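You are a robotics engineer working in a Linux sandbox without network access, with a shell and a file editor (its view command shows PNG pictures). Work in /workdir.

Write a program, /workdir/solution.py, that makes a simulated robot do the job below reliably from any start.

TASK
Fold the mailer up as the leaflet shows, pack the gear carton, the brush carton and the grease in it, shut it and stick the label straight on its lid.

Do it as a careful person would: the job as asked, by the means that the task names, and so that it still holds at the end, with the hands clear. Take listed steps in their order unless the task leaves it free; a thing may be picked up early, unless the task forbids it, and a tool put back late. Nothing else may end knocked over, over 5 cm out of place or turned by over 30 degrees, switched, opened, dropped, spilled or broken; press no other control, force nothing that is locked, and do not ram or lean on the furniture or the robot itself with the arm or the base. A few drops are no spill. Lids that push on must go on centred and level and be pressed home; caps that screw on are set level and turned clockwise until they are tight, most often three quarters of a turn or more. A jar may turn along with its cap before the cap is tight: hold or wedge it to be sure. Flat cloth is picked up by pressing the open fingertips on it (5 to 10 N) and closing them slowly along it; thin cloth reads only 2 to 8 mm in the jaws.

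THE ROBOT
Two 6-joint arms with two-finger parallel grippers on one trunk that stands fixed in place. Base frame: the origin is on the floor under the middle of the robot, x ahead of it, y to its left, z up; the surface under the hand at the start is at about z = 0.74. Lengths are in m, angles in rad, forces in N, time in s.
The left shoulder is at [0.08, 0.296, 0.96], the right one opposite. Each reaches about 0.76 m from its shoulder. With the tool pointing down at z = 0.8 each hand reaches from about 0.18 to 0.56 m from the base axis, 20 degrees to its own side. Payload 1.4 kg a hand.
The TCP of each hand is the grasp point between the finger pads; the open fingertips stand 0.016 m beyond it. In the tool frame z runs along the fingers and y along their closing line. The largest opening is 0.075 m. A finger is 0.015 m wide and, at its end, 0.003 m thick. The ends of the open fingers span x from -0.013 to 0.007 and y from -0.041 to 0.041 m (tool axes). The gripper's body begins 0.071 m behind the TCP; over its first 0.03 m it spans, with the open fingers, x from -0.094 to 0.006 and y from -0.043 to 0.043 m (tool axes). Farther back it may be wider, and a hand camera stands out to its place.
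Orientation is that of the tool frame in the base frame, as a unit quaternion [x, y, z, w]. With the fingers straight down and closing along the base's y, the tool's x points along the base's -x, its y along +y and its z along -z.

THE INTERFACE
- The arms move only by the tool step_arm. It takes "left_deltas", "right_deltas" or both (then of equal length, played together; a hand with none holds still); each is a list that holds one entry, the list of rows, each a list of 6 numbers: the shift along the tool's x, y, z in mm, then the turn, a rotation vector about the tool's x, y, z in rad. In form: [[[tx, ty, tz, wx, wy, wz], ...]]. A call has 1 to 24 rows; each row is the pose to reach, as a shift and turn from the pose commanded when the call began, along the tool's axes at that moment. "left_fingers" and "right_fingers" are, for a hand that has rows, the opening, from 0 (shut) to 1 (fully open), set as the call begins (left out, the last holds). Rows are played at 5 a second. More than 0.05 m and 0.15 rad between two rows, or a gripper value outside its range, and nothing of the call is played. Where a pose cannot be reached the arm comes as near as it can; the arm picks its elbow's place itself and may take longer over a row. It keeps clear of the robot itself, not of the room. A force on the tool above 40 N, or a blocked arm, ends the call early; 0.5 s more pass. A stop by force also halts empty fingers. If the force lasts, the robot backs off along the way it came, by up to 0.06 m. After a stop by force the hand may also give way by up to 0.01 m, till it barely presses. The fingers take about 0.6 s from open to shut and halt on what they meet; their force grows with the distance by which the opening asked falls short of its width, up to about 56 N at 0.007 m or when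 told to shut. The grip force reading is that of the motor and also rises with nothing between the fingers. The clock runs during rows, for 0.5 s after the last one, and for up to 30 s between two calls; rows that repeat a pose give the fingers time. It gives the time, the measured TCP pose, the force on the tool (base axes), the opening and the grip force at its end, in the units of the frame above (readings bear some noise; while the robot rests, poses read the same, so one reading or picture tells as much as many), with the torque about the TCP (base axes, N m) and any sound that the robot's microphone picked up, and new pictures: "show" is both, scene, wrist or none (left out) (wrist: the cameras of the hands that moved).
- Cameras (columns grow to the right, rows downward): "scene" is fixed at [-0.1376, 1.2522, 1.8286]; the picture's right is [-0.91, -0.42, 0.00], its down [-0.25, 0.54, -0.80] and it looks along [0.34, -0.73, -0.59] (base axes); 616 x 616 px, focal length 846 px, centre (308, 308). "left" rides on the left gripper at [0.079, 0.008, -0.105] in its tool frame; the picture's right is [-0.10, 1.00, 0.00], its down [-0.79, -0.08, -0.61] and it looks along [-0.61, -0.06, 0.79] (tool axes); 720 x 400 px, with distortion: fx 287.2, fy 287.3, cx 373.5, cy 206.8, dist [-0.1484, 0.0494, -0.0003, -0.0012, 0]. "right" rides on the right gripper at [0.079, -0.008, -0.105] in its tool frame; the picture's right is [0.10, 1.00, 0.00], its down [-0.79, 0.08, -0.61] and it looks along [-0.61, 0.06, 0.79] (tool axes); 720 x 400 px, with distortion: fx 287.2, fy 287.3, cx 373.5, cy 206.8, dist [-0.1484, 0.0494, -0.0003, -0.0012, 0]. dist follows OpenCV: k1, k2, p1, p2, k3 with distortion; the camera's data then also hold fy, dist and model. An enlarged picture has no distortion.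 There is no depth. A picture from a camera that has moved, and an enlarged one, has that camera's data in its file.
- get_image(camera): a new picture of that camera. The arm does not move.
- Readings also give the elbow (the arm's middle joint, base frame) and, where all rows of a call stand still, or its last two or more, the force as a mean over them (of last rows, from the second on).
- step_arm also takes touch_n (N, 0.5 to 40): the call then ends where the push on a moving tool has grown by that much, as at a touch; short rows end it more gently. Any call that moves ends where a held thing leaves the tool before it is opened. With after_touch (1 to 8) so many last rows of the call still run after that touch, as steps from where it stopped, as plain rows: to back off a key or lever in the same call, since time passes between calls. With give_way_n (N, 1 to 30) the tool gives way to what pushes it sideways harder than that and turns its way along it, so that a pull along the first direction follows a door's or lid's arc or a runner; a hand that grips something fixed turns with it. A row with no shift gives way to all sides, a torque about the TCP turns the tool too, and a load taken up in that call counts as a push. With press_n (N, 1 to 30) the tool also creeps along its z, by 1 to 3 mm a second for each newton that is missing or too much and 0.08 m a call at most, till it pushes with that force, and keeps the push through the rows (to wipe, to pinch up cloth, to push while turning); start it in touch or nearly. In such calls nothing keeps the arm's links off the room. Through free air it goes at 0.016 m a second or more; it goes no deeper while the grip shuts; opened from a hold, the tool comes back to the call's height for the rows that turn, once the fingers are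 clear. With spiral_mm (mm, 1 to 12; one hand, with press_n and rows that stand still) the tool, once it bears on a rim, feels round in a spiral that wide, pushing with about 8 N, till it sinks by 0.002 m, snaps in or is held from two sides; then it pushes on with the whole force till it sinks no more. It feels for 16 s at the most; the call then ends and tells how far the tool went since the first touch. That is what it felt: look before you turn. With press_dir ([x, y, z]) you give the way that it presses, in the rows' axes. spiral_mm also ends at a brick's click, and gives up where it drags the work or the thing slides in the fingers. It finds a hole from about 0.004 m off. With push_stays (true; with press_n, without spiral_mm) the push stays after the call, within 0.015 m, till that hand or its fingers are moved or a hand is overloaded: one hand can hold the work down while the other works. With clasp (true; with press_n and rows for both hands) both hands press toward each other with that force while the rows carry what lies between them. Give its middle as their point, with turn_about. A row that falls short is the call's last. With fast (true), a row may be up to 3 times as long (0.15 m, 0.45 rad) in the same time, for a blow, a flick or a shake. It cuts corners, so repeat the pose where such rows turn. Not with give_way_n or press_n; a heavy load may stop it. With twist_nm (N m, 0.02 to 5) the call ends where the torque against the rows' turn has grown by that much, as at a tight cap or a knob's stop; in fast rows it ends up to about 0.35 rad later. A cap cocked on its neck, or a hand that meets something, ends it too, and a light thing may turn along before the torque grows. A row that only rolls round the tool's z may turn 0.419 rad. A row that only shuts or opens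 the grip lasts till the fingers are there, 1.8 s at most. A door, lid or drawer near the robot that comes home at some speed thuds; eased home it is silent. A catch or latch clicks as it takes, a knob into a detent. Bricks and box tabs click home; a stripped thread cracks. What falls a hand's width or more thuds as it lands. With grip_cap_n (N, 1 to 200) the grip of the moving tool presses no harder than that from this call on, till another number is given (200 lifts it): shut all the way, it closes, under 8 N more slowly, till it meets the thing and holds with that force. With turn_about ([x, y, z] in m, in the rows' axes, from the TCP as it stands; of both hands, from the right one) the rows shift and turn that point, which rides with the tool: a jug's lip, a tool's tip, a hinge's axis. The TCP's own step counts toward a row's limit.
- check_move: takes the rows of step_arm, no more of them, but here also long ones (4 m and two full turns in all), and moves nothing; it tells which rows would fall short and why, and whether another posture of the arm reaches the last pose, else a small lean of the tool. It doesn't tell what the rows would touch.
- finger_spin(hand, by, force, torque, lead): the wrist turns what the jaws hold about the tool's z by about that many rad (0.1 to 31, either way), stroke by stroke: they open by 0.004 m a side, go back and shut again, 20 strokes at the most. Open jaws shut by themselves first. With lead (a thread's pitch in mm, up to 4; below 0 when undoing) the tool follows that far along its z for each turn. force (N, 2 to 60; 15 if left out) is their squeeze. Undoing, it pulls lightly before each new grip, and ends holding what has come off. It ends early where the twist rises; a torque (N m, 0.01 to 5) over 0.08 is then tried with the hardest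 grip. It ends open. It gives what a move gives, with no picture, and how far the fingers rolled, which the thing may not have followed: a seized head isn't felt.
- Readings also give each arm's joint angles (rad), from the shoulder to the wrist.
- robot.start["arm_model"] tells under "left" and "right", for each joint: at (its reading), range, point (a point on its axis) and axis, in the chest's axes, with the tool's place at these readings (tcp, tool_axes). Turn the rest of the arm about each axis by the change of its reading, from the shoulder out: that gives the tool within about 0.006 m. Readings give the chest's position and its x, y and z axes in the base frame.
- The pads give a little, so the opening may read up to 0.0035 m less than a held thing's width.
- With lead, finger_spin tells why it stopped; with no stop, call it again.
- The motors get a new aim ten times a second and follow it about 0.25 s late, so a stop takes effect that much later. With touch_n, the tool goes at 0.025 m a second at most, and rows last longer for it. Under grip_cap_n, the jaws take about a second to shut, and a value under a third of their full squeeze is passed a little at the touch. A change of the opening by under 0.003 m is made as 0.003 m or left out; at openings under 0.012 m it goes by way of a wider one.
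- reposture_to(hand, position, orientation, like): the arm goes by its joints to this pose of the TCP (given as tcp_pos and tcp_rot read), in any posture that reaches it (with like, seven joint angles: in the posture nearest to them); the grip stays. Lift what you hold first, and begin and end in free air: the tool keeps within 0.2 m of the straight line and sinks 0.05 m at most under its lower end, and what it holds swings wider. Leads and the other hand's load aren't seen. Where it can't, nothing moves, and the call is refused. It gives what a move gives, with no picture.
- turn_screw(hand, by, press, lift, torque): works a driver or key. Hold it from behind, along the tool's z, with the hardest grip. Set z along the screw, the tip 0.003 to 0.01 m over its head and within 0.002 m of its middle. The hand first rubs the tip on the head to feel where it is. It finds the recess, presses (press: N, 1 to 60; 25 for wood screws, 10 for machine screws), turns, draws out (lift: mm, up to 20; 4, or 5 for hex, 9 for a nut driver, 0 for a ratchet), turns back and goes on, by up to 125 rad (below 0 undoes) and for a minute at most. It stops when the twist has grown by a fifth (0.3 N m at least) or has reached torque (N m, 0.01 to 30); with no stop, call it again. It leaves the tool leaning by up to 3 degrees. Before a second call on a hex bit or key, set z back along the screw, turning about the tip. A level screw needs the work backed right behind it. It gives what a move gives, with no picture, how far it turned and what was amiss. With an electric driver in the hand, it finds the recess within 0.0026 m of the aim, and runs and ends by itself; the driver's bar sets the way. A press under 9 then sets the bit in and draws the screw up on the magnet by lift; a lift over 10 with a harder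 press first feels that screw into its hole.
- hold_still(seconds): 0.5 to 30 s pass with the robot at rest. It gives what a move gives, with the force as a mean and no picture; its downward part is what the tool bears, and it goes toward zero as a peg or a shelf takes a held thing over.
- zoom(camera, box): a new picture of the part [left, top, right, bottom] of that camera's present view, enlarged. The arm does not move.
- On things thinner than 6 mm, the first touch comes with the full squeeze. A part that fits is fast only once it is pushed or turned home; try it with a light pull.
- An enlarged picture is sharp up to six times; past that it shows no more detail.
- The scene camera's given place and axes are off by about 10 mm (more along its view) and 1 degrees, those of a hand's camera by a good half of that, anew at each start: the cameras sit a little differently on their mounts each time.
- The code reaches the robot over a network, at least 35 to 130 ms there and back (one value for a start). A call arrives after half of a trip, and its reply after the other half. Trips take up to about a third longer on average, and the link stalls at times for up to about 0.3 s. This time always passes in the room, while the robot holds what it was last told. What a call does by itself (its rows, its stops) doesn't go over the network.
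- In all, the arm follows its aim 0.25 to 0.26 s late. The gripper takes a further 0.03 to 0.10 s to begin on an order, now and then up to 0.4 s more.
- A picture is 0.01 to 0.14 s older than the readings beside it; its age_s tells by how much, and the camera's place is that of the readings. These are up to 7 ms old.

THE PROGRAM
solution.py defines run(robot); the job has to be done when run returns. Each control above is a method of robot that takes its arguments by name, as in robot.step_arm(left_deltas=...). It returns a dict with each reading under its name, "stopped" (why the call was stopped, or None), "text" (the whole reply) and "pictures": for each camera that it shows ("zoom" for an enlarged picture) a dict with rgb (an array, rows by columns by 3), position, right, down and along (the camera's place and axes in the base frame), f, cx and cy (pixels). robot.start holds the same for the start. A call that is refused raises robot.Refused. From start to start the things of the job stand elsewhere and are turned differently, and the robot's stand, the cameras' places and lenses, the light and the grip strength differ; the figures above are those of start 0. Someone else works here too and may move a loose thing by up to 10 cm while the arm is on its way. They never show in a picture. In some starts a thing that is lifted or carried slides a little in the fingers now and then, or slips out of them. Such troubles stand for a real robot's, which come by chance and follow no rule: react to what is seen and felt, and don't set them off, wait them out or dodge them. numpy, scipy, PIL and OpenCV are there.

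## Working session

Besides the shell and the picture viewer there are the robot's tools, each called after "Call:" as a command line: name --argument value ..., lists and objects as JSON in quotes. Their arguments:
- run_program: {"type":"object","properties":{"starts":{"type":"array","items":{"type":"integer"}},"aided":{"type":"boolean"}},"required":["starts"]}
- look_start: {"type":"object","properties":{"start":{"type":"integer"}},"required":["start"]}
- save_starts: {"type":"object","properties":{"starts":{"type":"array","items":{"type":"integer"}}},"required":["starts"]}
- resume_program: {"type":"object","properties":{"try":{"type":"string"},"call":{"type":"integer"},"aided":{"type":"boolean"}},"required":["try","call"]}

Start 0 reads:
t: 0.0
left_tcp_pos: [0.3089, 0.2456, 0.9554]
left_tcp_rot: [0.0, 1.0, 0.001, -0.002]
left_force: [0.2, 0.2, -0.5]
left_torque: [-0.02, 0.0, 0.0]
left_gripper_width: 0.075
left_gripper_force: 0.1
left_joint angles: [0.183, 0.105, 0.0, 1.812, 1.227, 1.573, 0.185]
left_elbow: [0.107, 0.2909, 1.2231]
right_tcp_pos: [0.3255, -0.0769, 0.9553]
right_tcp_rot: [-0.001, 1.0, 0.0, 0.003]
right_force: [0.9, -0.7, 0.9]
right_torque: [-0.03, 0.01, -0.03]
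right_gripper_width: 0.075
right_gripper_force: 0.1
right_joint angles: [0.627, 0.424, 0.0, 1.407, 1.307, 1.574, 0.625]
right_elbow: [0.1641, -0.225, 1.201]
chest position: [0.0, 0.0002, 0.9601]
chest axes: [[1.0, -0.0002, 0.0], [0.0002, 1.0, 0.0], [0.0, 0.0, 1.0]]
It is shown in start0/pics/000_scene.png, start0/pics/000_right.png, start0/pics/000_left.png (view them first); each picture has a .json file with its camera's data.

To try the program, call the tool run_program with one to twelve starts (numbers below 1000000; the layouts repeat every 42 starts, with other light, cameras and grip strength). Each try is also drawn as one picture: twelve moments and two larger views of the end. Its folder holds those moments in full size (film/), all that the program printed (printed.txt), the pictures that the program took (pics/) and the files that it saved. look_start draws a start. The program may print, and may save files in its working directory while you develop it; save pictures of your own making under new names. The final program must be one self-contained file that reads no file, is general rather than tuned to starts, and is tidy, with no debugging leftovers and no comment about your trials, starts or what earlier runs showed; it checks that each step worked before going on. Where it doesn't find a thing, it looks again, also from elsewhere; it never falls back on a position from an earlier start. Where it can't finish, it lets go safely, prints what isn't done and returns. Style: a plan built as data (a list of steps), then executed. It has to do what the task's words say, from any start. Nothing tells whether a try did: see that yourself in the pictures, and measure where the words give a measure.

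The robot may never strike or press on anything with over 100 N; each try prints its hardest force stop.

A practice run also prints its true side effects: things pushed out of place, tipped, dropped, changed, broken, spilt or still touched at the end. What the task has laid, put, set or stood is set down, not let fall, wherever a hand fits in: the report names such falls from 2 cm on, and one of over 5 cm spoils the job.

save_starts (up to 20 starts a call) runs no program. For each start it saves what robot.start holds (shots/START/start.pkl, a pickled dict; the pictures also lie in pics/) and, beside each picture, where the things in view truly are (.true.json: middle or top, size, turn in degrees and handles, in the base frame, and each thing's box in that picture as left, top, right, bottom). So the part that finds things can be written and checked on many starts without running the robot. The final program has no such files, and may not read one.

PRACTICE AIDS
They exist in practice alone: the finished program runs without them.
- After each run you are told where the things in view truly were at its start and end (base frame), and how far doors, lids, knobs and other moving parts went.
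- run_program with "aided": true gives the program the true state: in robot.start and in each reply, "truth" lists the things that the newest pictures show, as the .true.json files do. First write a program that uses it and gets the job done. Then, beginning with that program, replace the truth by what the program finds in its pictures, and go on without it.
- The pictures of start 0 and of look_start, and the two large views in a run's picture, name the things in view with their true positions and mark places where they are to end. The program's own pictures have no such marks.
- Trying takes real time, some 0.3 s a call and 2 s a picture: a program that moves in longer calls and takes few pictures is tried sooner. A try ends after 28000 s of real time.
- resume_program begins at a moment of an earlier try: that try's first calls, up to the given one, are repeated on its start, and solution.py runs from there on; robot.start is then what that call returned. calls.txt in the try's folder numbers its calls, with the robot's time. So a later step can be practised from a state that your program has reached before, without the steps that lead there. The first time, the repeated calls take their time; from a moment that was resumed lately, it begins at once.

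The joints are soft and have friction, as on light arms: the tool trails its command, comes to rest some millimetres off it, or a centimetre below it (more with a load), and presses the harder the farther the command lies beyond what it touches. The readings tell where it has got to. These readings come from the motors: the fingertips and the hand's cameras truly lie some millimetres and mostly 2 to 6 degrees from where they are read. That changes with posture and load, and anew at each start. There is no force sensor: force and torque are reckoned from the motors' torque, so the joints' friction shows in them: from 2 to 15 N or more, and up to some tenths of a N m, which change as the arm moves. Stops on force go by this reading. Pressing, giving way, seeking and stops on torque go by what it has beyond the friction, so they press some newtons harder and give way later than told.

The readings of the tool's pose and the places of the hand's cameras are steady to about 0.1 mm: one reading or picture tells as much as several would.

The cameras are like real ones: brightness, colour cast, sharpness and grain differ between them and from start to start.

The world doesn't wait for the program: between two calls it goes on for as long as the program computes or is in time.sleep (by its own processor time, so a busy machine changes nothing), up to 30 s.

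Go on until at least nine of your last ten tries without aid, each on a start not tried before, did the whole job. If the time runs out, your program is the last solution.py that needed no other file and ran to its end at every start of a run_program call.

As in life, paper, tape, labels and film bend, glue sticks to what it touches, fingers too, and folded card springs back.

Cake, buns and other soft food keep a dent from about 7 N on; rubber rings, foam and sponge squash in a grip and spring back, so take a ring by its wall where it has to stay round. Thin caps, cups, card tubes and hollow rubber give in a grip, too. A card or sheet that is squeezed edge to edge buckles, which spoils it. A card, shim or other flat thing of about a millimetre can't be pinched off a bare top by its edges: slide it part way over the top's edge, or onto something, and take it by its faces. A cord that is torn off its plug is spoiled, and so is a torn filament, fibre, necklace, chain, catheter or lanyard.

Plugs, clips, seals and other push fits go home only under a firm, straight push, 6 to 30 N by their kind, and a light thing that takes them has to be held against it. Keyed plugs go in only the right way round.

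```bash
cd /workdir; ls -laR . | head -50; for f in start0/pics/*.json; do echo $f; cat $f; echo; done; nproc; free -g; python3 -V; pip list 2>/dev/null
```

```text
.:
total 16
drwxr-xr-x  4 agent agent 4096 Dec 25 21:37 .
drwxr-xr-x 22 root  root  4096 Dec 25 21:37 ..
drwxr-xr-x  2 agent agent 4096 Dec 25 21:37 pics
drwxr-xr-x  3 agent agent 4096 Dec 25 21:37 start0

./pics:
total 8
drwxr-xr-x 2 agent agent 4096 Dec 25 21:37 .
drwxr-xr-x 4 agent agent 4096 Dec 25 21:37 ..

./start0:
total 12
drwxr-xr-x 3 agent agent 4096 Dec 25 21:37 .
drwxr-xr-x 4 agent agent 4096 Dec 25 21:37 ..
drwxr-xr-x 2 agent agent 4096 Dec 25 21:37 pics

./start0/pics:
total 1252
drwxr-xr-x 2 agent agent   4096 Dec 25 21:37 .
drwxr-xr-x 3 agent agent   4096 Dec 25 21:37 ..
-rw-r--r-- 1 agent agent    278 Jan  1  1970 000_left.json
-rw-r--r-- 1 agent agent 338319 Jan  1  1970 000_left.png
-rw-r--r-- 1 agent agent    277 Jan  1  1970 000_right.json
-rw-r--r-- 1 agent agent 368237 Jan  1  1970 000_right.png
-rw-r--r-- 1 agent agent    200 Jan  1  1970 000_scene.json
-rw-r--r-- 1 agent agent 549230 Jan  1  1970 000_scene.png
start0/pics/000_left.json
{"position": [0.2305, 0.2536, 1.0602], "right": [0.0992, 0.995, 0.0017], "down": [0.7887, -0.0797, 0.6095], "along": [0.6066, -0.0591, -0.7927], "f": 287.2, "cx": 373.5, "cy": 206.8, "fy": 287.3, "dist": [-0.1484, 0.0494, -0.0003, -0.0012, 0], "model": "radial", "age_s": 0.102}
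start0/pics/000_right.json
{"position": [0.246, -0.0841, 1.0599], "right": [-0.0973, 0.9953, -0.0004], "down": [0.7841, 0.077, 0.6158], "along": [0.613, 0.0596, -0.7879], "f": 287.2, "cx": 373.5, "cy": 206.8, "fy": 287.3, "dist": [-0.1484, 0.0494, -0.0003, -0.0012, 0], "model": "radial", "age_s": 0.102}
start0/pics/000_scene.json
{"position": [-0.1376, 1.2522, 1.8286], "right": [-0.9073, -0.4205, 0.0], "down": [-0.2499, 0.5393, -0.8041], "along": [0.3381, -0.7296, -0.5944], "f": 846.2, "cx": 308.0, "cy": 308.0, "age_s": 0.096}
2
               total        used        free      shared  buff/cache   available
Mem:               3           0           3           0           0           3
Swap:              0           0           0
Python 3.13.15
```

View /workdir/start0/pics/000_scene.png

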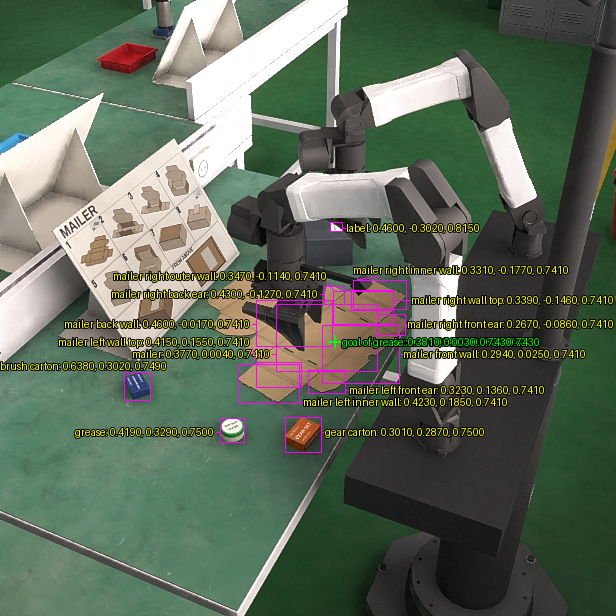

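View /workdir/start0/pics/000_right.png

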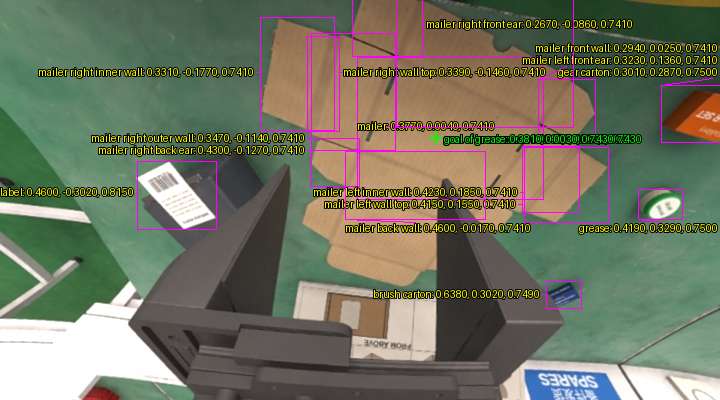

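View /workdir/start0/pics/000_left.png

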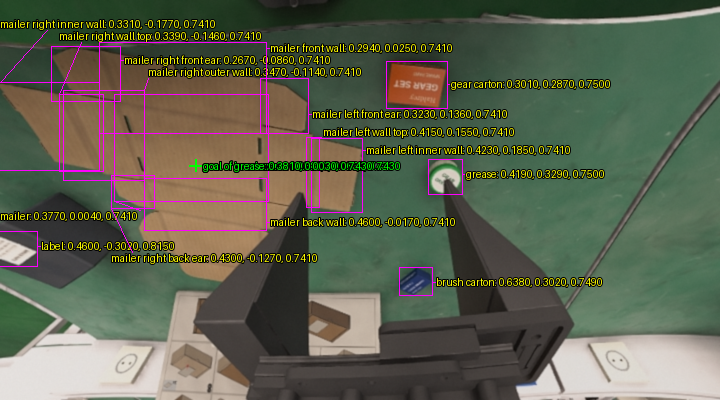

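Call:
save_starts --starts '[0,1,2,3,4,5,6,7,8,9,10,11,12,13,14,15,16,17,18,19]'

```text
shots/0: start.pkl, pics/000_scene.true.json, pics/000_right.true.json, pics/000_left.true.json
shots/1: start.pkl, pics/000_scene.true.json, pics/000_right.true.json, pics/000_left.true.json
shots/2: start.pkl, pics/000_scene.true.json, pics/000_right.true.json, pics/000_left.true.json
shots/3: start.pkl, pics/000_scene.true.json, pics/000_right.true.json, pics/000_left.true.json
shots/4: start.pkl, pics/000_scene.true.json, pics/000_right.true.json, pics/000_left.true.json
shots/5: start.pkl, pics/000_scene.true.json, pics/000_right.true.json, pics/000_left.true.json
shots/6: start.pkl, pics/000_scene.true.json, pics/000_right.true.json, pics/000_left.true.json
shots/7: start.pkl, pics/000_scene.true.json, pics/000_right.true.json, pics/000_left.true.json
shots/8: start.pkl, pics/000_scene.true.json, pics/000_right.true.json, pics/000_left.true.json
shots/9: start.pkl, pics/000_scene.true.json, pics/000_right.true.json, pics/000_left.true.json
shots/10: start.pkl, pics/000_scene.true.json, pics/000_right.true.json, pics/000_left.true.json
shots/11: start.pkl, pics/000_scene.true.json, pics/000_right.true.json, pics/000_left.true.json
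shots/12: start.pkl, pics/000_scene.true.json, pics/000_right.true.json, pics/000_left.true.json
shots/13: start.pkl, pics/000_scene.true.json, pics/000_right.true.json, pics/000_left.true.json
shots/14: start.pkl, pics/000_scene.true.json, pics/000_right.true.json, pics/000_left.true.json
shots/15: start.pkl, pics/000_scene.true.json, pics/000_right.true.json, pics/000_left.true.json
shots/16: start.pkl, pics/000_scene.true.json, pics/000_right.true.json, pics/000_left.true.json
shots/17: start.pkl, pics/000_scene.true.json, pics/000_right.true.json, pics/000_left.true.json
shots/18: start.pkl, pics/000_scene.true.json, pics/000_right.true.json, pics/000_left.true.json
shots/19: start.pkl, pics/000_scene.true.json, pics/000_right.true.json, pics/000_left.true.json
```

```bash
cd /workdir; ls shots shots/0 shots/0/*; python3 -c "
import numpy, scipy, cv2, PIL
print(numpy.__version__, scipy.__version__, cv2.__version__, PIL.__version__)
"; python3 -c "import matplotlib; print(matplotlib.__version__)"; python3 -c "import mujoco"; which gcc g++
```

```text
shots/0/start.pkl

shots:
0
1
10
11
12
13
14
15
16
17
18
19
2
3
4
5
6
7
8
9

shots/0:
pics
start.pkl

shots/0/pics:
000_left.json
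000_left.png
000_left.true.json
000_right.json
000_right.png
000_right.true.json
000_scene.json
000_scene.png
000_scene.true.json
2.3.5 1.16.1 4.12.0 12.3.0Traceback (most recent call last):
  File "<string>", line 1, in <module>
    import matplotlib; print(matplotlib.__version__)
    ^^^^^^^^^^^^^^^^^
ModuleNotFoundError: No module named 'matplotlib'
which: no gcc in (/usr/local/sbin:/usr/local/bin:/usr/sbin:/usr/bin:/sbin:/bin)
which: no g++ in (/usr/local/sbin:/usr/local/bin:/usr/sbin:/usr/bin:/sbin:/bin)
```

```bash
cd /workdir; for f in shots/0/pics/*.true.json; do echo $f; cat $f; echo; done; python3 -c "
import pickle
s=pickle.load(open('shots/0/start.pkl','rb'))
for k,v in s.items():
    if k!='pictures': print(k,':',v)
print(s['pictures'].keys())
for k,v in s['pictures'].items(): print(k,{a:(b if a!='rgb' else b.shape) for a,b in v.items()})
"
```

```text
shots/0/pics/000_left.true.json
{"time_s": 0.0, "things": [{"name": "mailer", "centre": [0.377, 0.004, 0.741], "size": [0.186, 0.113, 0.003], "yaw": -104.0, "tilt": 0, "foot_top_z": [0.74, 0.743], "box": [114, 94, 268, 201]}, {"name": "gear carton", "centre": [0.301, 0.287, 0.75], "size": [0.056, 0.04, 0.02], "yaw": -97.0, "tilt": 0, "foot_top_z": [0.74, 0.76], "box": [386, 61, 447, 108]}, {"name": "mailer inside", "top": [0.381, 0.003, 0.743], "size": [0.142, 0.086], "yaw": -104.0}, {"name": "brush carton", "centre": [0.638, 0.302, 0.749], "size": [0.05, 0.034, 0.018], "yaw": 142.0, "tilt": 0, "foot_top_z": [0.74, 0.758], "box": [399, 267, 432, 295]}, {"name": "grease", "centre": [0.419, 0.329, 0.75], "size": [0.042, 0.042, 0.02], "yaw": 54.0, "tilt": 0, "foot_top_z": [0.74, 0.76], "box": [428, 159, 462, 194]}, {"name": "label", "centre": [0.46, -0.302, 0.815], "size": [0.056, 0.08, 0.0], "yaw": -61.0, "tilt":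 0, "foot_top_z": [0.815, 0.816], "box": [-15, 231, 37, 266]}, {"name": "mailer right outer wall", "centre": [0.347, -0.114, 0.741], "moves": "turns", "axis": [-0.97, 0.24, 0.0], "pivot": [0.354, -0.086, 0.741], "now": -0.0, "shut_open": [90.0, 0.0], "box": [63, 90, 144, 180]}, {"name": "mailer right front ear", "centre": [0.267, -0.086, 0.741], "handles": [[0.266, -0.106, 0.741]], "moves": "turns", "axis": [-0.97, 0.24, 0.0], "pivot": [0.271, -0.062, 0.741], "now": -0.0, "shut_open": [90.0, 0.0], "box": [51, 46, 120, 101]}, {"name": "mailer right wall top", "centre": [0.339, -0.146, 0.741], "moves": "turns", "axis": [-0.97, 0.24, 0.0], "pivot": [0.34, -0.142, 0.741], "now": 0.0, "shut_open": [90.0, 0.0], "box": [59, 94, 103, 171]}, {"name": "mailer right inner wall", "centre": [0.331, -0.177, 0.741], "handles": [[0.326, -0.197, 0.741]], "moves": "turns", "axis": [-0.97, 0.24, 0.0], "pivot": [0.338, -0.149, 0.741], "now": 0.0, "shut_open": [90.0, 0.0], "box": [-4, 82, 99, 170]}, {"name": "mailer left front ear", "centre": [0.323, 0.136, 0.741], "handles": [[0.332, 0.154, 0.741]], "moves": "turns", "axis": [0.97, -0.24, 0.0], "pivot": [0.315, 0.113, 0.741], "now": -0.0, "shut_open": [90.0, 0.0], "box": [260, 78, 308, 133]}, {"name": "mailer right back ear", "centre": [0.43, -0.127, 0.741], "handles": [[0.422, -0.146, 0.741]], "moves": "turns", "axis": [-0.97, 0.24, 0.0], "pivot": [0.439, -0.104, 0.741], "now": 0.0, "shut_open": [90.0, 0.0], "box": [111, 175, 154, 208]}, {"name": "mailer front wall", "centre": [0.294, 0.025, 0.741], "moves": "turns", "axis": [0.24, 0.97, 0.0], "pivot": [0.322, 0.018, 0.741], "now": 0.0, "shut_open": [90.0, 0.0], "box": [99, 42, 266, 133]}, {"name": "mailer left inner wall", "centre": [0.423, 0.185, 0.741], "handles": [[0.428, 0.206, 0.741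]], "moves": "turns", "axis": [0.97, -0.24, 0.0], "pivot": [0.416, 0.158, 0.741], "now": 0.0, "shut_open": [90.0, 0.0], "box": [311, 138, 362, 212]}, {"name": "mailer left wall top", "centre": [0.415, 0.155, 0.741], "moves": "turns", "axis": [0.97, -0.24, 0.0], "pivot": [0.414, 0.151, 0.741], "now": 0.0, "shut_open": [90.0, 0.0], "box": [306, 137, 319, 207]}, {"name": "mailer back wall", "centre": [0.46, -0.017, 0.741], "moves": "turns", "axis": [-0.24, -0.97, 0.0], "pivot": [0.432, -0.009, 0.741], "now": -0.0, "shut_open": [90.0, 0.0], "box": [144, 178, 266, 230]}]}
shots/0/pics/000_right.true.json
{"time_s": 0.0, "things": [{"name": "mailer", "centre": [0.377, 0.004, 0.741], "size": [0.186, 0.113, 0.003], "yaw": -104.0, "tilt": 0, "foot_top_z": [0.74, 0.743], "box": [357, 57, 543, 199]}, {"name": "gear carton", "centre": [0.301, 0.287, 0.75], "size": [0.056, 0.04, 0.02], "yaw": -97.0, "tilt": 0, "foot_top_z": [0.74, 0.76], "box": [661, 85, 763, 142]}, {"name": "mailer inside", "top": [0.381, 0.003, 0.743], "size": [0.142, 0.086], "yaw": -104.0}, {"name": "brush carton", "centre": [0.638, 0.302, 0.749], "size": [0.05, 0.034, 0.018], "yaw": 142.0, "tilt": 0, "foot_top_z": [0.74, 0.758], "box": [546, 281, 581, 308]}, {"name": "grease", "centre": [0.419, 0.329, 0.75], "size": [0.042, 0.042, 0.02], "yaw": 54.0, "tilt": 0, "foot_top_z": [0.74, 0.76], "box": [638, 189, 682, 219]}, {"name": "label", "centre": [0.46, -0.302, 0.815], "size": [0.056, 0.08, 0.0], "yaw": -61.0, "tilt": 0, "foot_top_z": [0.815, 0.816], "box": [137, 161, 216, 229]}, {"name": "mailer right outer wall", "centre": [0.347, -0.114, 0.741], "moves": "turns", "axis": [-0.97, 0.24, 0.0], "pivot": [0.354, -0.086, 0.741], "now": -0.0, "shut_open": [90.0, 0.0], "box": [311, 33, 395, 150]}, {"name": "mailer right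 front ear", "centre": [0.267, -0.086, 0.741], "handles": [[0.266, -0.106, 0.741]], "moves": "turns", "axis": [-0.97, 0.24, 0.0], "pivot": [0.271, -0.062, 0.741], "now": -0.0, "shut_open": [90.0, 0.0], "box": [352, -9, 422, 56]}, {"name": "mailer right wall top", "centre": [0.339, -0.146, 0.741], "moves": "turns", "axis": [-0.97, 0.24, 0.0], "pivot": [0.34, -0.142, 0.741], "now": 0.0, "shut_open": [90.0, 0.0], "box": [307, 36, 339, 131]}, {"name": "mailer right inner wall", "centre": [0.331, -0.177, 0.741], "handles": [[0.326, -0.197, 0.741]], "moves": "turns", "axis": [-0.97, 0.24, 0.0], "pivot": [0.338, -0.149, 0.741], "now": 0.0, "shut_open": [90.0, 0.0], "box": [260, 17, 334, 130]}, {"name": "mailer left front ear", "centre": [0.323, 0.136, 0.741], "handles": [[0.332, 0.154, 0.741]], "moves": "turns", "axis": [0.97, -0.24, 0.0], "pivot": [0.315, 0.113, 0.741], "now": -0.0, "shut_open": [90.0, 0.0], "box": [538, 79, 595, 140]}, {"name": "mailer right back ear", "centre": [0.43, -0.127, 0.741], "handles": [[0.422, -0.146, 0.741]], "moves": "turns", "axis": [-0.97, 0.24, 0.0], "pivot": [0.439, -0.104, 0.741], "now": 0.0, "shut_open": [90.0, 0.0], "box": [311, 138, 359, 186]}, {"name": "mailer front wall", "centre": [0.294, 0.025, 0.741], "moves": "turns", "axis": [0.24, 0.97, 0.0], "pivot": [0.322, 0.018, 0.741], "now": 0.0, "shut_open": [90.0, 0.0], "box": [396, -1, 573, 127]}, {"name": "mailer left inner wall", "centre": [0.423, 0.185, 0.741], "handles": [[0.428, 0.206, 0.741]], "moves": "turns", "axis": [0.97, -0.24, 0.0], "pivot": [0.416, 0.158, 0.741], "now": 0.0, "shut_open": [90.0, 0.0], "box": [524, 147, 608, 222]}, {"name": "mailer left wall top", "centre": [0.415, 0.155, 0.741], "moves": "turns", "axis": [0.97, -0.24, 0.0], "pivot": [0.414, 0.151, 0.741], "now":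 0.0, "shut_open": [90.0, 0.0], "box": [522, 146, 579, 212]}, {"name": "mailer back wall", "centre": [0.46, -0.017, 0.741], "moves": "turns", "axis": [-0.24, -0.97, 0.0], "pivot": [0.432, -0.009, 0.741], "now": -0.0, "shut_open": [90.0, 0.0], "box": [345, 151, 485, 219]}]}
shots/0/pics/000_scene.true.json
{"time_s": 0.0, "things": [{"name": "mailer", "centre": [0.377, 0.004, 0.741], "size": [0.186, 0.113, 0.003], "yaw": -104.0, "tilt": 0, "foot_top_z": [0.74, 0.743], "box": [276, 304, 377, 371]}, {"name": "gear carton", "centre": [0.301, 0.287, 0.75], "size": [0.056, 0.04, 0.02], "yaw": -97.0, "tilt": 0, "foot_top_z": [0.74, 0.76], "box": [285, 417, 321, 452]}, {"name": "mailer inside", "top": [0.381, 0.003, 0.743], "size": [0.142, 0.086], "yaw": -104.0}, {"name": "brush carton", "centre": [0.638, 0.302, 0.749], "size": [0.05, 0.034, 0.018], "yaw": 142.0, "tilt": 0, "foot_top_z": [0.74, 0.758], "box": [124, 372, 150, 400]}, {"name": "grease", "centre": [0.419, 0.329, 0.75], "size": [0.042, 0.042, 0.02], "yaw": 54.0, "tilt": 0, "foot_top_z": [0.74, 0.76], "box": [220, 418, 244, 442]}, {"name": "label", "centre": [0.46, -0.302, 0.815], "size": [0.056, 0.08, 0.0], "yaw": -61.0, "tilt": 0, "foot_top_z": [0.815, 0.816], "box": [330, 222, 342, 231]}, {"name": "mailer right outer wall", "centre": [0.347, -0.114, 0.741], "moves": "turns", "axis": [-0.97, 0.24, 0.0], "pivot": [0.354, -0.086, 0.741], "now": -0.0, "shut_open": [90.0, 0.0], "box": [333, 291, 393, 324]}, {"name": "mailer right front ear", "centre": [0.267, -0.086, 0.741], "handles": [[0.266, -0.106, 0.741]], "moves": "turns", "axis": [-0.97, 0.24, 0.0], "pivot": [0.271, -0.062, 0.741], "now": -0.0, "shut_open": [90.0, 0.0], "box": [377, 314, 405, 335]}, {"name": "mailer right wall top", "centre": [0.339, -0.146, 0.741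], "moves": "turns", "axis": [-0.97, 0.24, 0.0], "pivot": [0.34, -0.142, 0.741], "now": 0.0, "shut_open": [90.0, 0.0], "box": [351, 290, 393, 310]}, {"name": "mailer right inner wall", "centre": [0.331, -0.177, 0.741], "handles": [[0.326, -0.197, 0.741]], "moves": "turns", "axis": [-0.97, 0.24, 0.0], "pivot": [0.338, -0.149, 0.741], "now": 0.0, "shut_open": [90.0, 0.0], "box": [353, 280, 406, 309]}, {"name": "mailer left front ear", "centre": [0.323, 0.136, 0.741], "handles": [[0.332, 0.154, 0.741]], "moves": "turns", "axis": [0.97, -0.24, 0.0], "pivot": [0.315, 0.113, 0.741], "now": -0.0, "shut_open": [90.0, 0.0], "box": [308, 370, 345, 393]}, {"name": "mailer right back ear", "centre": [0.43, -0.127, 0.741], "handles": [[0.422, -0.146, 0.741]], "moves": "turns", "axis": [-0.97, 0.24, 0.0], "pivot": [0.439, -0.104, 0.741], "now": 0.0, "shut_open": [90.0, 0.0], "box": [324, 286, 344, 304]}, {"name": "mailer front wall", "centre": [0.294, 0.025, 0.741], "moves": "turns", "axis": [0.24, 0.97, 0.0], "pivot": [0.322, 0.018, 0.741], "now": 0.0, "shut_open": [90.0, 0.0], "box": [322, 325, 399, 383]}, {"name": "mailer left inner wall", "centre": [0.423, 0.185, 0.741], "handles": [[0.428, 0.206, 0.741]], "moves": "turns", "axis": [0.97, -0.24, 0.0], "pivot": [0.416, 0.158, 0.741], "now": 0.0, "shut_open": [90.0, 0.0], "box": [238, 364, 299, 403]}, {"name": "mailer left wall top", "centre": [0.415, 0.155, 0.741], "moves": "turns", "axis": [0.97, -0.24, 0.0], "pivot": [0.414, 0.151, 0.741], "now": 0.0, "shut_open": [90.0, 0.0], "box": [256, 362, 301, 387]}, {"name": "mailer back wall", "centre": [0.46, -0.017, 0.741], "moves": "turns", "axis": [-0.24, -0.97, 0.0], "pivot": [0.432, -0.009, 0.741], "now": -0.0, "shut_open": [90.0, 0.0], "box": [256, 300, 332, 346]}]}
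stopped : None
text : t: 0.0
left_tcp_pos: [0.3089, 0.2456, 0.9554]
left_tcp_rot: [0.0, 1.0, 0.001, -0.002]
left_force: [0.2, 0.2, -0.5]
left_torque: [-0.02, 0.0, 0.0]
left_gripper_width: 0.075
left_gripper_force: 0.1
left_joint angles: [0.183, 0.105, 0.0, 1.812, 1.227, 1.573, 0.185]
left_elbow: [0.107, 0.2909, 1.2231]
right_tcp_pos: [0.3255, -0.0769, 0.9553]
right_tcp_rot: [-0.001, 1.0, 0.0, 0.003]
right_force: [0.9, -0.7, 0.9]
right_torque: [-0.03, 0.01, -0.03]
right_gripper_width: 0.075
right_gripper_force: 0.1
right_joint angles: [0.627, 0.424, 0.0, 1.407, 1.307, 1.574, 0.625]
right_elbow: [0.1641, -0.225, 1.201]
chest position: [0.0, 0.0002, 0.9601]
chest axes: [[1.0, -0.0002, 0.0], [0.0002, 1.0, 0.0], [0.0, 0.0, 1.0]]
t : 0.0
left_tcp_pos : [0.3089, 0.2456, 0.9554]
left_tcp_rot : [0.0, 1.0, 0.001, -0.002]
left_force : [0.2, 0.2, -0.5]
left_torque : [-0.02, 0.0, 0.0]
left_gripper_width : 0.075
left_gripper_force : 0.1
left_joint angles : [0.183, 0.105, 0.0, 1.812, 1.227, 1.573, 0.185]
left_elbow : [0.107, 0.2909, 1.2231]
right_tcp_pos : [0.3255, -0.0769, 0.9553]
right_tcp_rot : [-0.001, 1.0, 0.0, 0.003]
right_force : [0.9, -0.7, 0.9]
right_torque : [-0.03, 0.01, -0.03]
right_gripper_width : 0.075
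right_gripper_force : 0.1
right_joint angles : [0.627, 0.424, 0.0, 1.407, 1.307, 1.574, 0.625]
right_elbow : [0.1641, -0.225, 1.201]
chest position : [0.0, 0.0002, 0.9601]
chest axes : [[1.0, -0.0002, 0.0], [0.0002, 1.0, 0.0], [0.0, 0.0, 1.0]]
arm_model : {'left': {'at': [0.18396, 0.10559, 0.0, 1.81218, 1.22714, 1.57237, 0.18431], 'range': [[-2.58309, 3.01942], [-1.53589, 2.05949], [0.0, 0.0], [0.03491, 3.05433], [-1.53589, 1.53589], [0.03491, 3.10669], [-2.05949, 2.05949]], 'point': [[0.06, 0.3, -0.0409], [0.0797, 0.2963, 0.0], [0.0797, 0.2963, 0.0], [0.107, 0.2912, 0.2625], [0.3536, 0.2454, 0.2356], [0.3922, 0.2382, 0.1615], [0.3532, 0.2455, 0.1263]], 'axis': [[0.0, 0.0, -1.0], [0.1829, 0.9831, 0.0], [0.0, 0.0, 0.0], [0.1829, 0.9831, 0.0], [0.1829, 0.9831, 0.0], [0.9831, -0.1829, -0.0033], [0.003, -0.0021, 1.0]], 'slides': [False, False, False, False, False, False, False], 'tcp': [0.3088, 0.2458, -0.0045], 'tool_axes': [[-1.0, -0.0003, 0.003], [-0.0003, 1.0, 0.0021], [-0.003, 0.0021, -1.0]]}, 'right': {'at': [0.62605, 0.42359, 0.0, 1.40639, 1.30795, 1.57394, 0.6243], 'range': [[-2.58309, 3.01942], [-1.53589, 2.05949], [0.0, 0.0], [0.03491, 3.05433], [-1.53589, 1.53589], [0.03491, 3.10669], [-2.05949, 2.05949]], 'point': [[0.06, -0.3, -0.0409], [0.0762, -0.2883, 0.0], [0.0762, -0.2883, 0.0], [0.1641, -0.2247, 0.2407], [0.3685, -0.0769, 0.2359], [0.4007, -0.0536, 0.162], [0.3689, -0.0768, 0.1266]], 'axis': [[0.0, 0.0, 1.0], [-0.586, 0.8103, 0.0], [0.0, 0.0, 0.0], [-0.586, 0.8103, 0.0], [-0.586, 0.8103, 0.0], [-0.8103, -0.586, -0.0037], [0.0048, -0.0003, -1.0]], 'slides': [False, False, False, False, False, False, False], 'tcp': [0.3255, -0.0769, -0.0047], 'tool_axes': [[-1.0, -0.0018, -0.0048], [-0.0018, 1.0, -0.0003], [0.0048, -0.0003, -1.0]]}}
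dict_keys(['scene', 'right', 'left'])
scene {'position': array([-0.1376,  1.2522,  1.8286]), 'right': array([-0.9073, -0.4205,  0.    ]), 'down': array([-0.2499,  0.5393, -0.8041]), 'along': array([ 0.3381, -0.7296, -0.5944]), 'f': 846.2, 'cx': 308.0, 'cy': 308.0, 'age_s': 0.096, 'rgb': (616, 616, 3)}
right {'position': array([ 0.246 , -0.0841,  1.0599]), 'right': array([-9.730e-02,  9.953e-01, -4.000e-04]), 'down': array([0.7841, 0.077 , 0.6158]), 'along': array([ 0.613 ,  0.0596, -0.7879]), 'f': 287.2, 'cx': 373.5, 'cy': 206.8, 'fy': 287.3, 'dist': array([-0.1484,  0.0494, -0.0003, -0.0012,  0.    ]), 'model': 'radial', 'age_s': 0.102, 'rgb': (400, 720, 3)}
left {'position': array([0.2305, 0.2536, 1.0602]), 'right': array([0.0992, 0.995 , 0.0017]), 'down': array([ 0.7887, -0.0797,  0.6095]), 'along': array([ 0.6066, -0.0591, -0.7927]), 'f': 287.2, 'cx': 373.5, 'cy': 206.8, 'fy': 287.3, 'dist': array([-0.1484,  0.0494, -0.0003, -0.0012,  0.    ]), 'model': 'radial', 'age_s': 0.102, 'rgb': (400, 720, 3)}
```

Call:
save_starts --starts '[20,21,22,23,24,25,26,27,28,29,30,31,32,33,34,35,36,37,38,39]'

```text
shots/20: start.pkl, pics/000_scene.true.json, pics/000_right.true.json, pics/000_left.true.json
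shots/21: start.pkl, pics/000_scene.true.json, pics/000_right.true.json, pics/000_left.true.json
shots/22: start.pkl, pics/000_scene.true.json, pics/000_right.true.json, pics/000_left.true.json
shots/23: start.pkl, pics/000_scene.true.json, pics/000_right.true.json, pics/000_left.true.json
shots/24: start.pkl, pics/000_scene.true.json, pics/000_right.true.json, pics/000_left.true.json
shots/25: start.pkl, pics/000_scene.true.json, pics/000_right.true.json, pics/000_left.true.json
shots/26: start.pkl, pics/000_scene.true.json, pics/000_right.true.json, pics/000_left.true.json
shots/27: start.pkl, pics/000_scene.true.json, pics/000_right.true.json, pics/000_left.true.json
shots/28: start.pkl, pics/000_scene.true.json, pics/000_right.true.json, pics/000_left.true.json
shots/29: start.pkl, pics/000_scene.true.json, pics/000_right.true.json, pics/000_left.true.json
shots/30: start.pkl, pics/000_scene.true.json, pics/000_right.true.json, pics/000_left.true.json
shots/31: start.pkl, pics/000_scene.true.json, pics/000_right.true.json, pics/000_left.true.json
shots/32: start.pkl, pics/000_scene.true.json, pics/000_right.true.json, pics/000_left.true.json
shots/33: start.pkl, pics/000_scene.true.json, pics/000_right.true.json, pics/000_left.true.json
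shots/34: start.pkl, pics/000_scene.true.json, pics/000_right.true.json, pics/000_left.true.json
shots/35: start.pkl, pics/000_scene.true.json, pics/000_right.true.json, pics/000_left.true.json
shots/36: start.pkl, pics/000_scene.true.json, pics/000_right.true.json, pics/000_left.true.json
shots/37: start.pkl, pics/000_scene.true.json, pics/000_right.true.json, pics/000_left.true.json
shots/38: start.pkl, pics/000_scene.true.json, pics/000_right.true.json, pics/000_left.true.json
shots/39: start.pkl, pics/000_scene.true.json, pics/000_right.true.json, pics/000_left.true.json
```

Call:
save_starts --starts '[40,41,42,43,44,45,84,126]'

```text
shots/40: start.pkl, pics/000_scene.true.json, pics/000_right.true.json, pics/000_left.true.json
shots/41: start.pkl, pics/000_scene.true.json, pics/000_right.true.json, pics/000_left.true.json
shots/42: start.pkl, pics/000_scene.true.json, pics/000_right.true.json, pics/000_left.true.json
shots/43: start.pkl, pics/000_scene.true.json, pics/000_right.true.json, pics/000_left.true.json
shots/44: start.pkl, pics/000_scene.true.json, pics/000_right.true.json, pics/000_left.true.json
shots/45: start.pkl, pics/000_scene.true.json, pics/000_right.true.json, pics/000_left.true.json
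shots/84: start.pkl, pics/000_scene.true.json, pics/000_right.true.json, pics/000_left.true.json
shots/126: start.pkl, pics/000_scene.true.json, pics/000_right.true.json, pics/000_left.true.json
```

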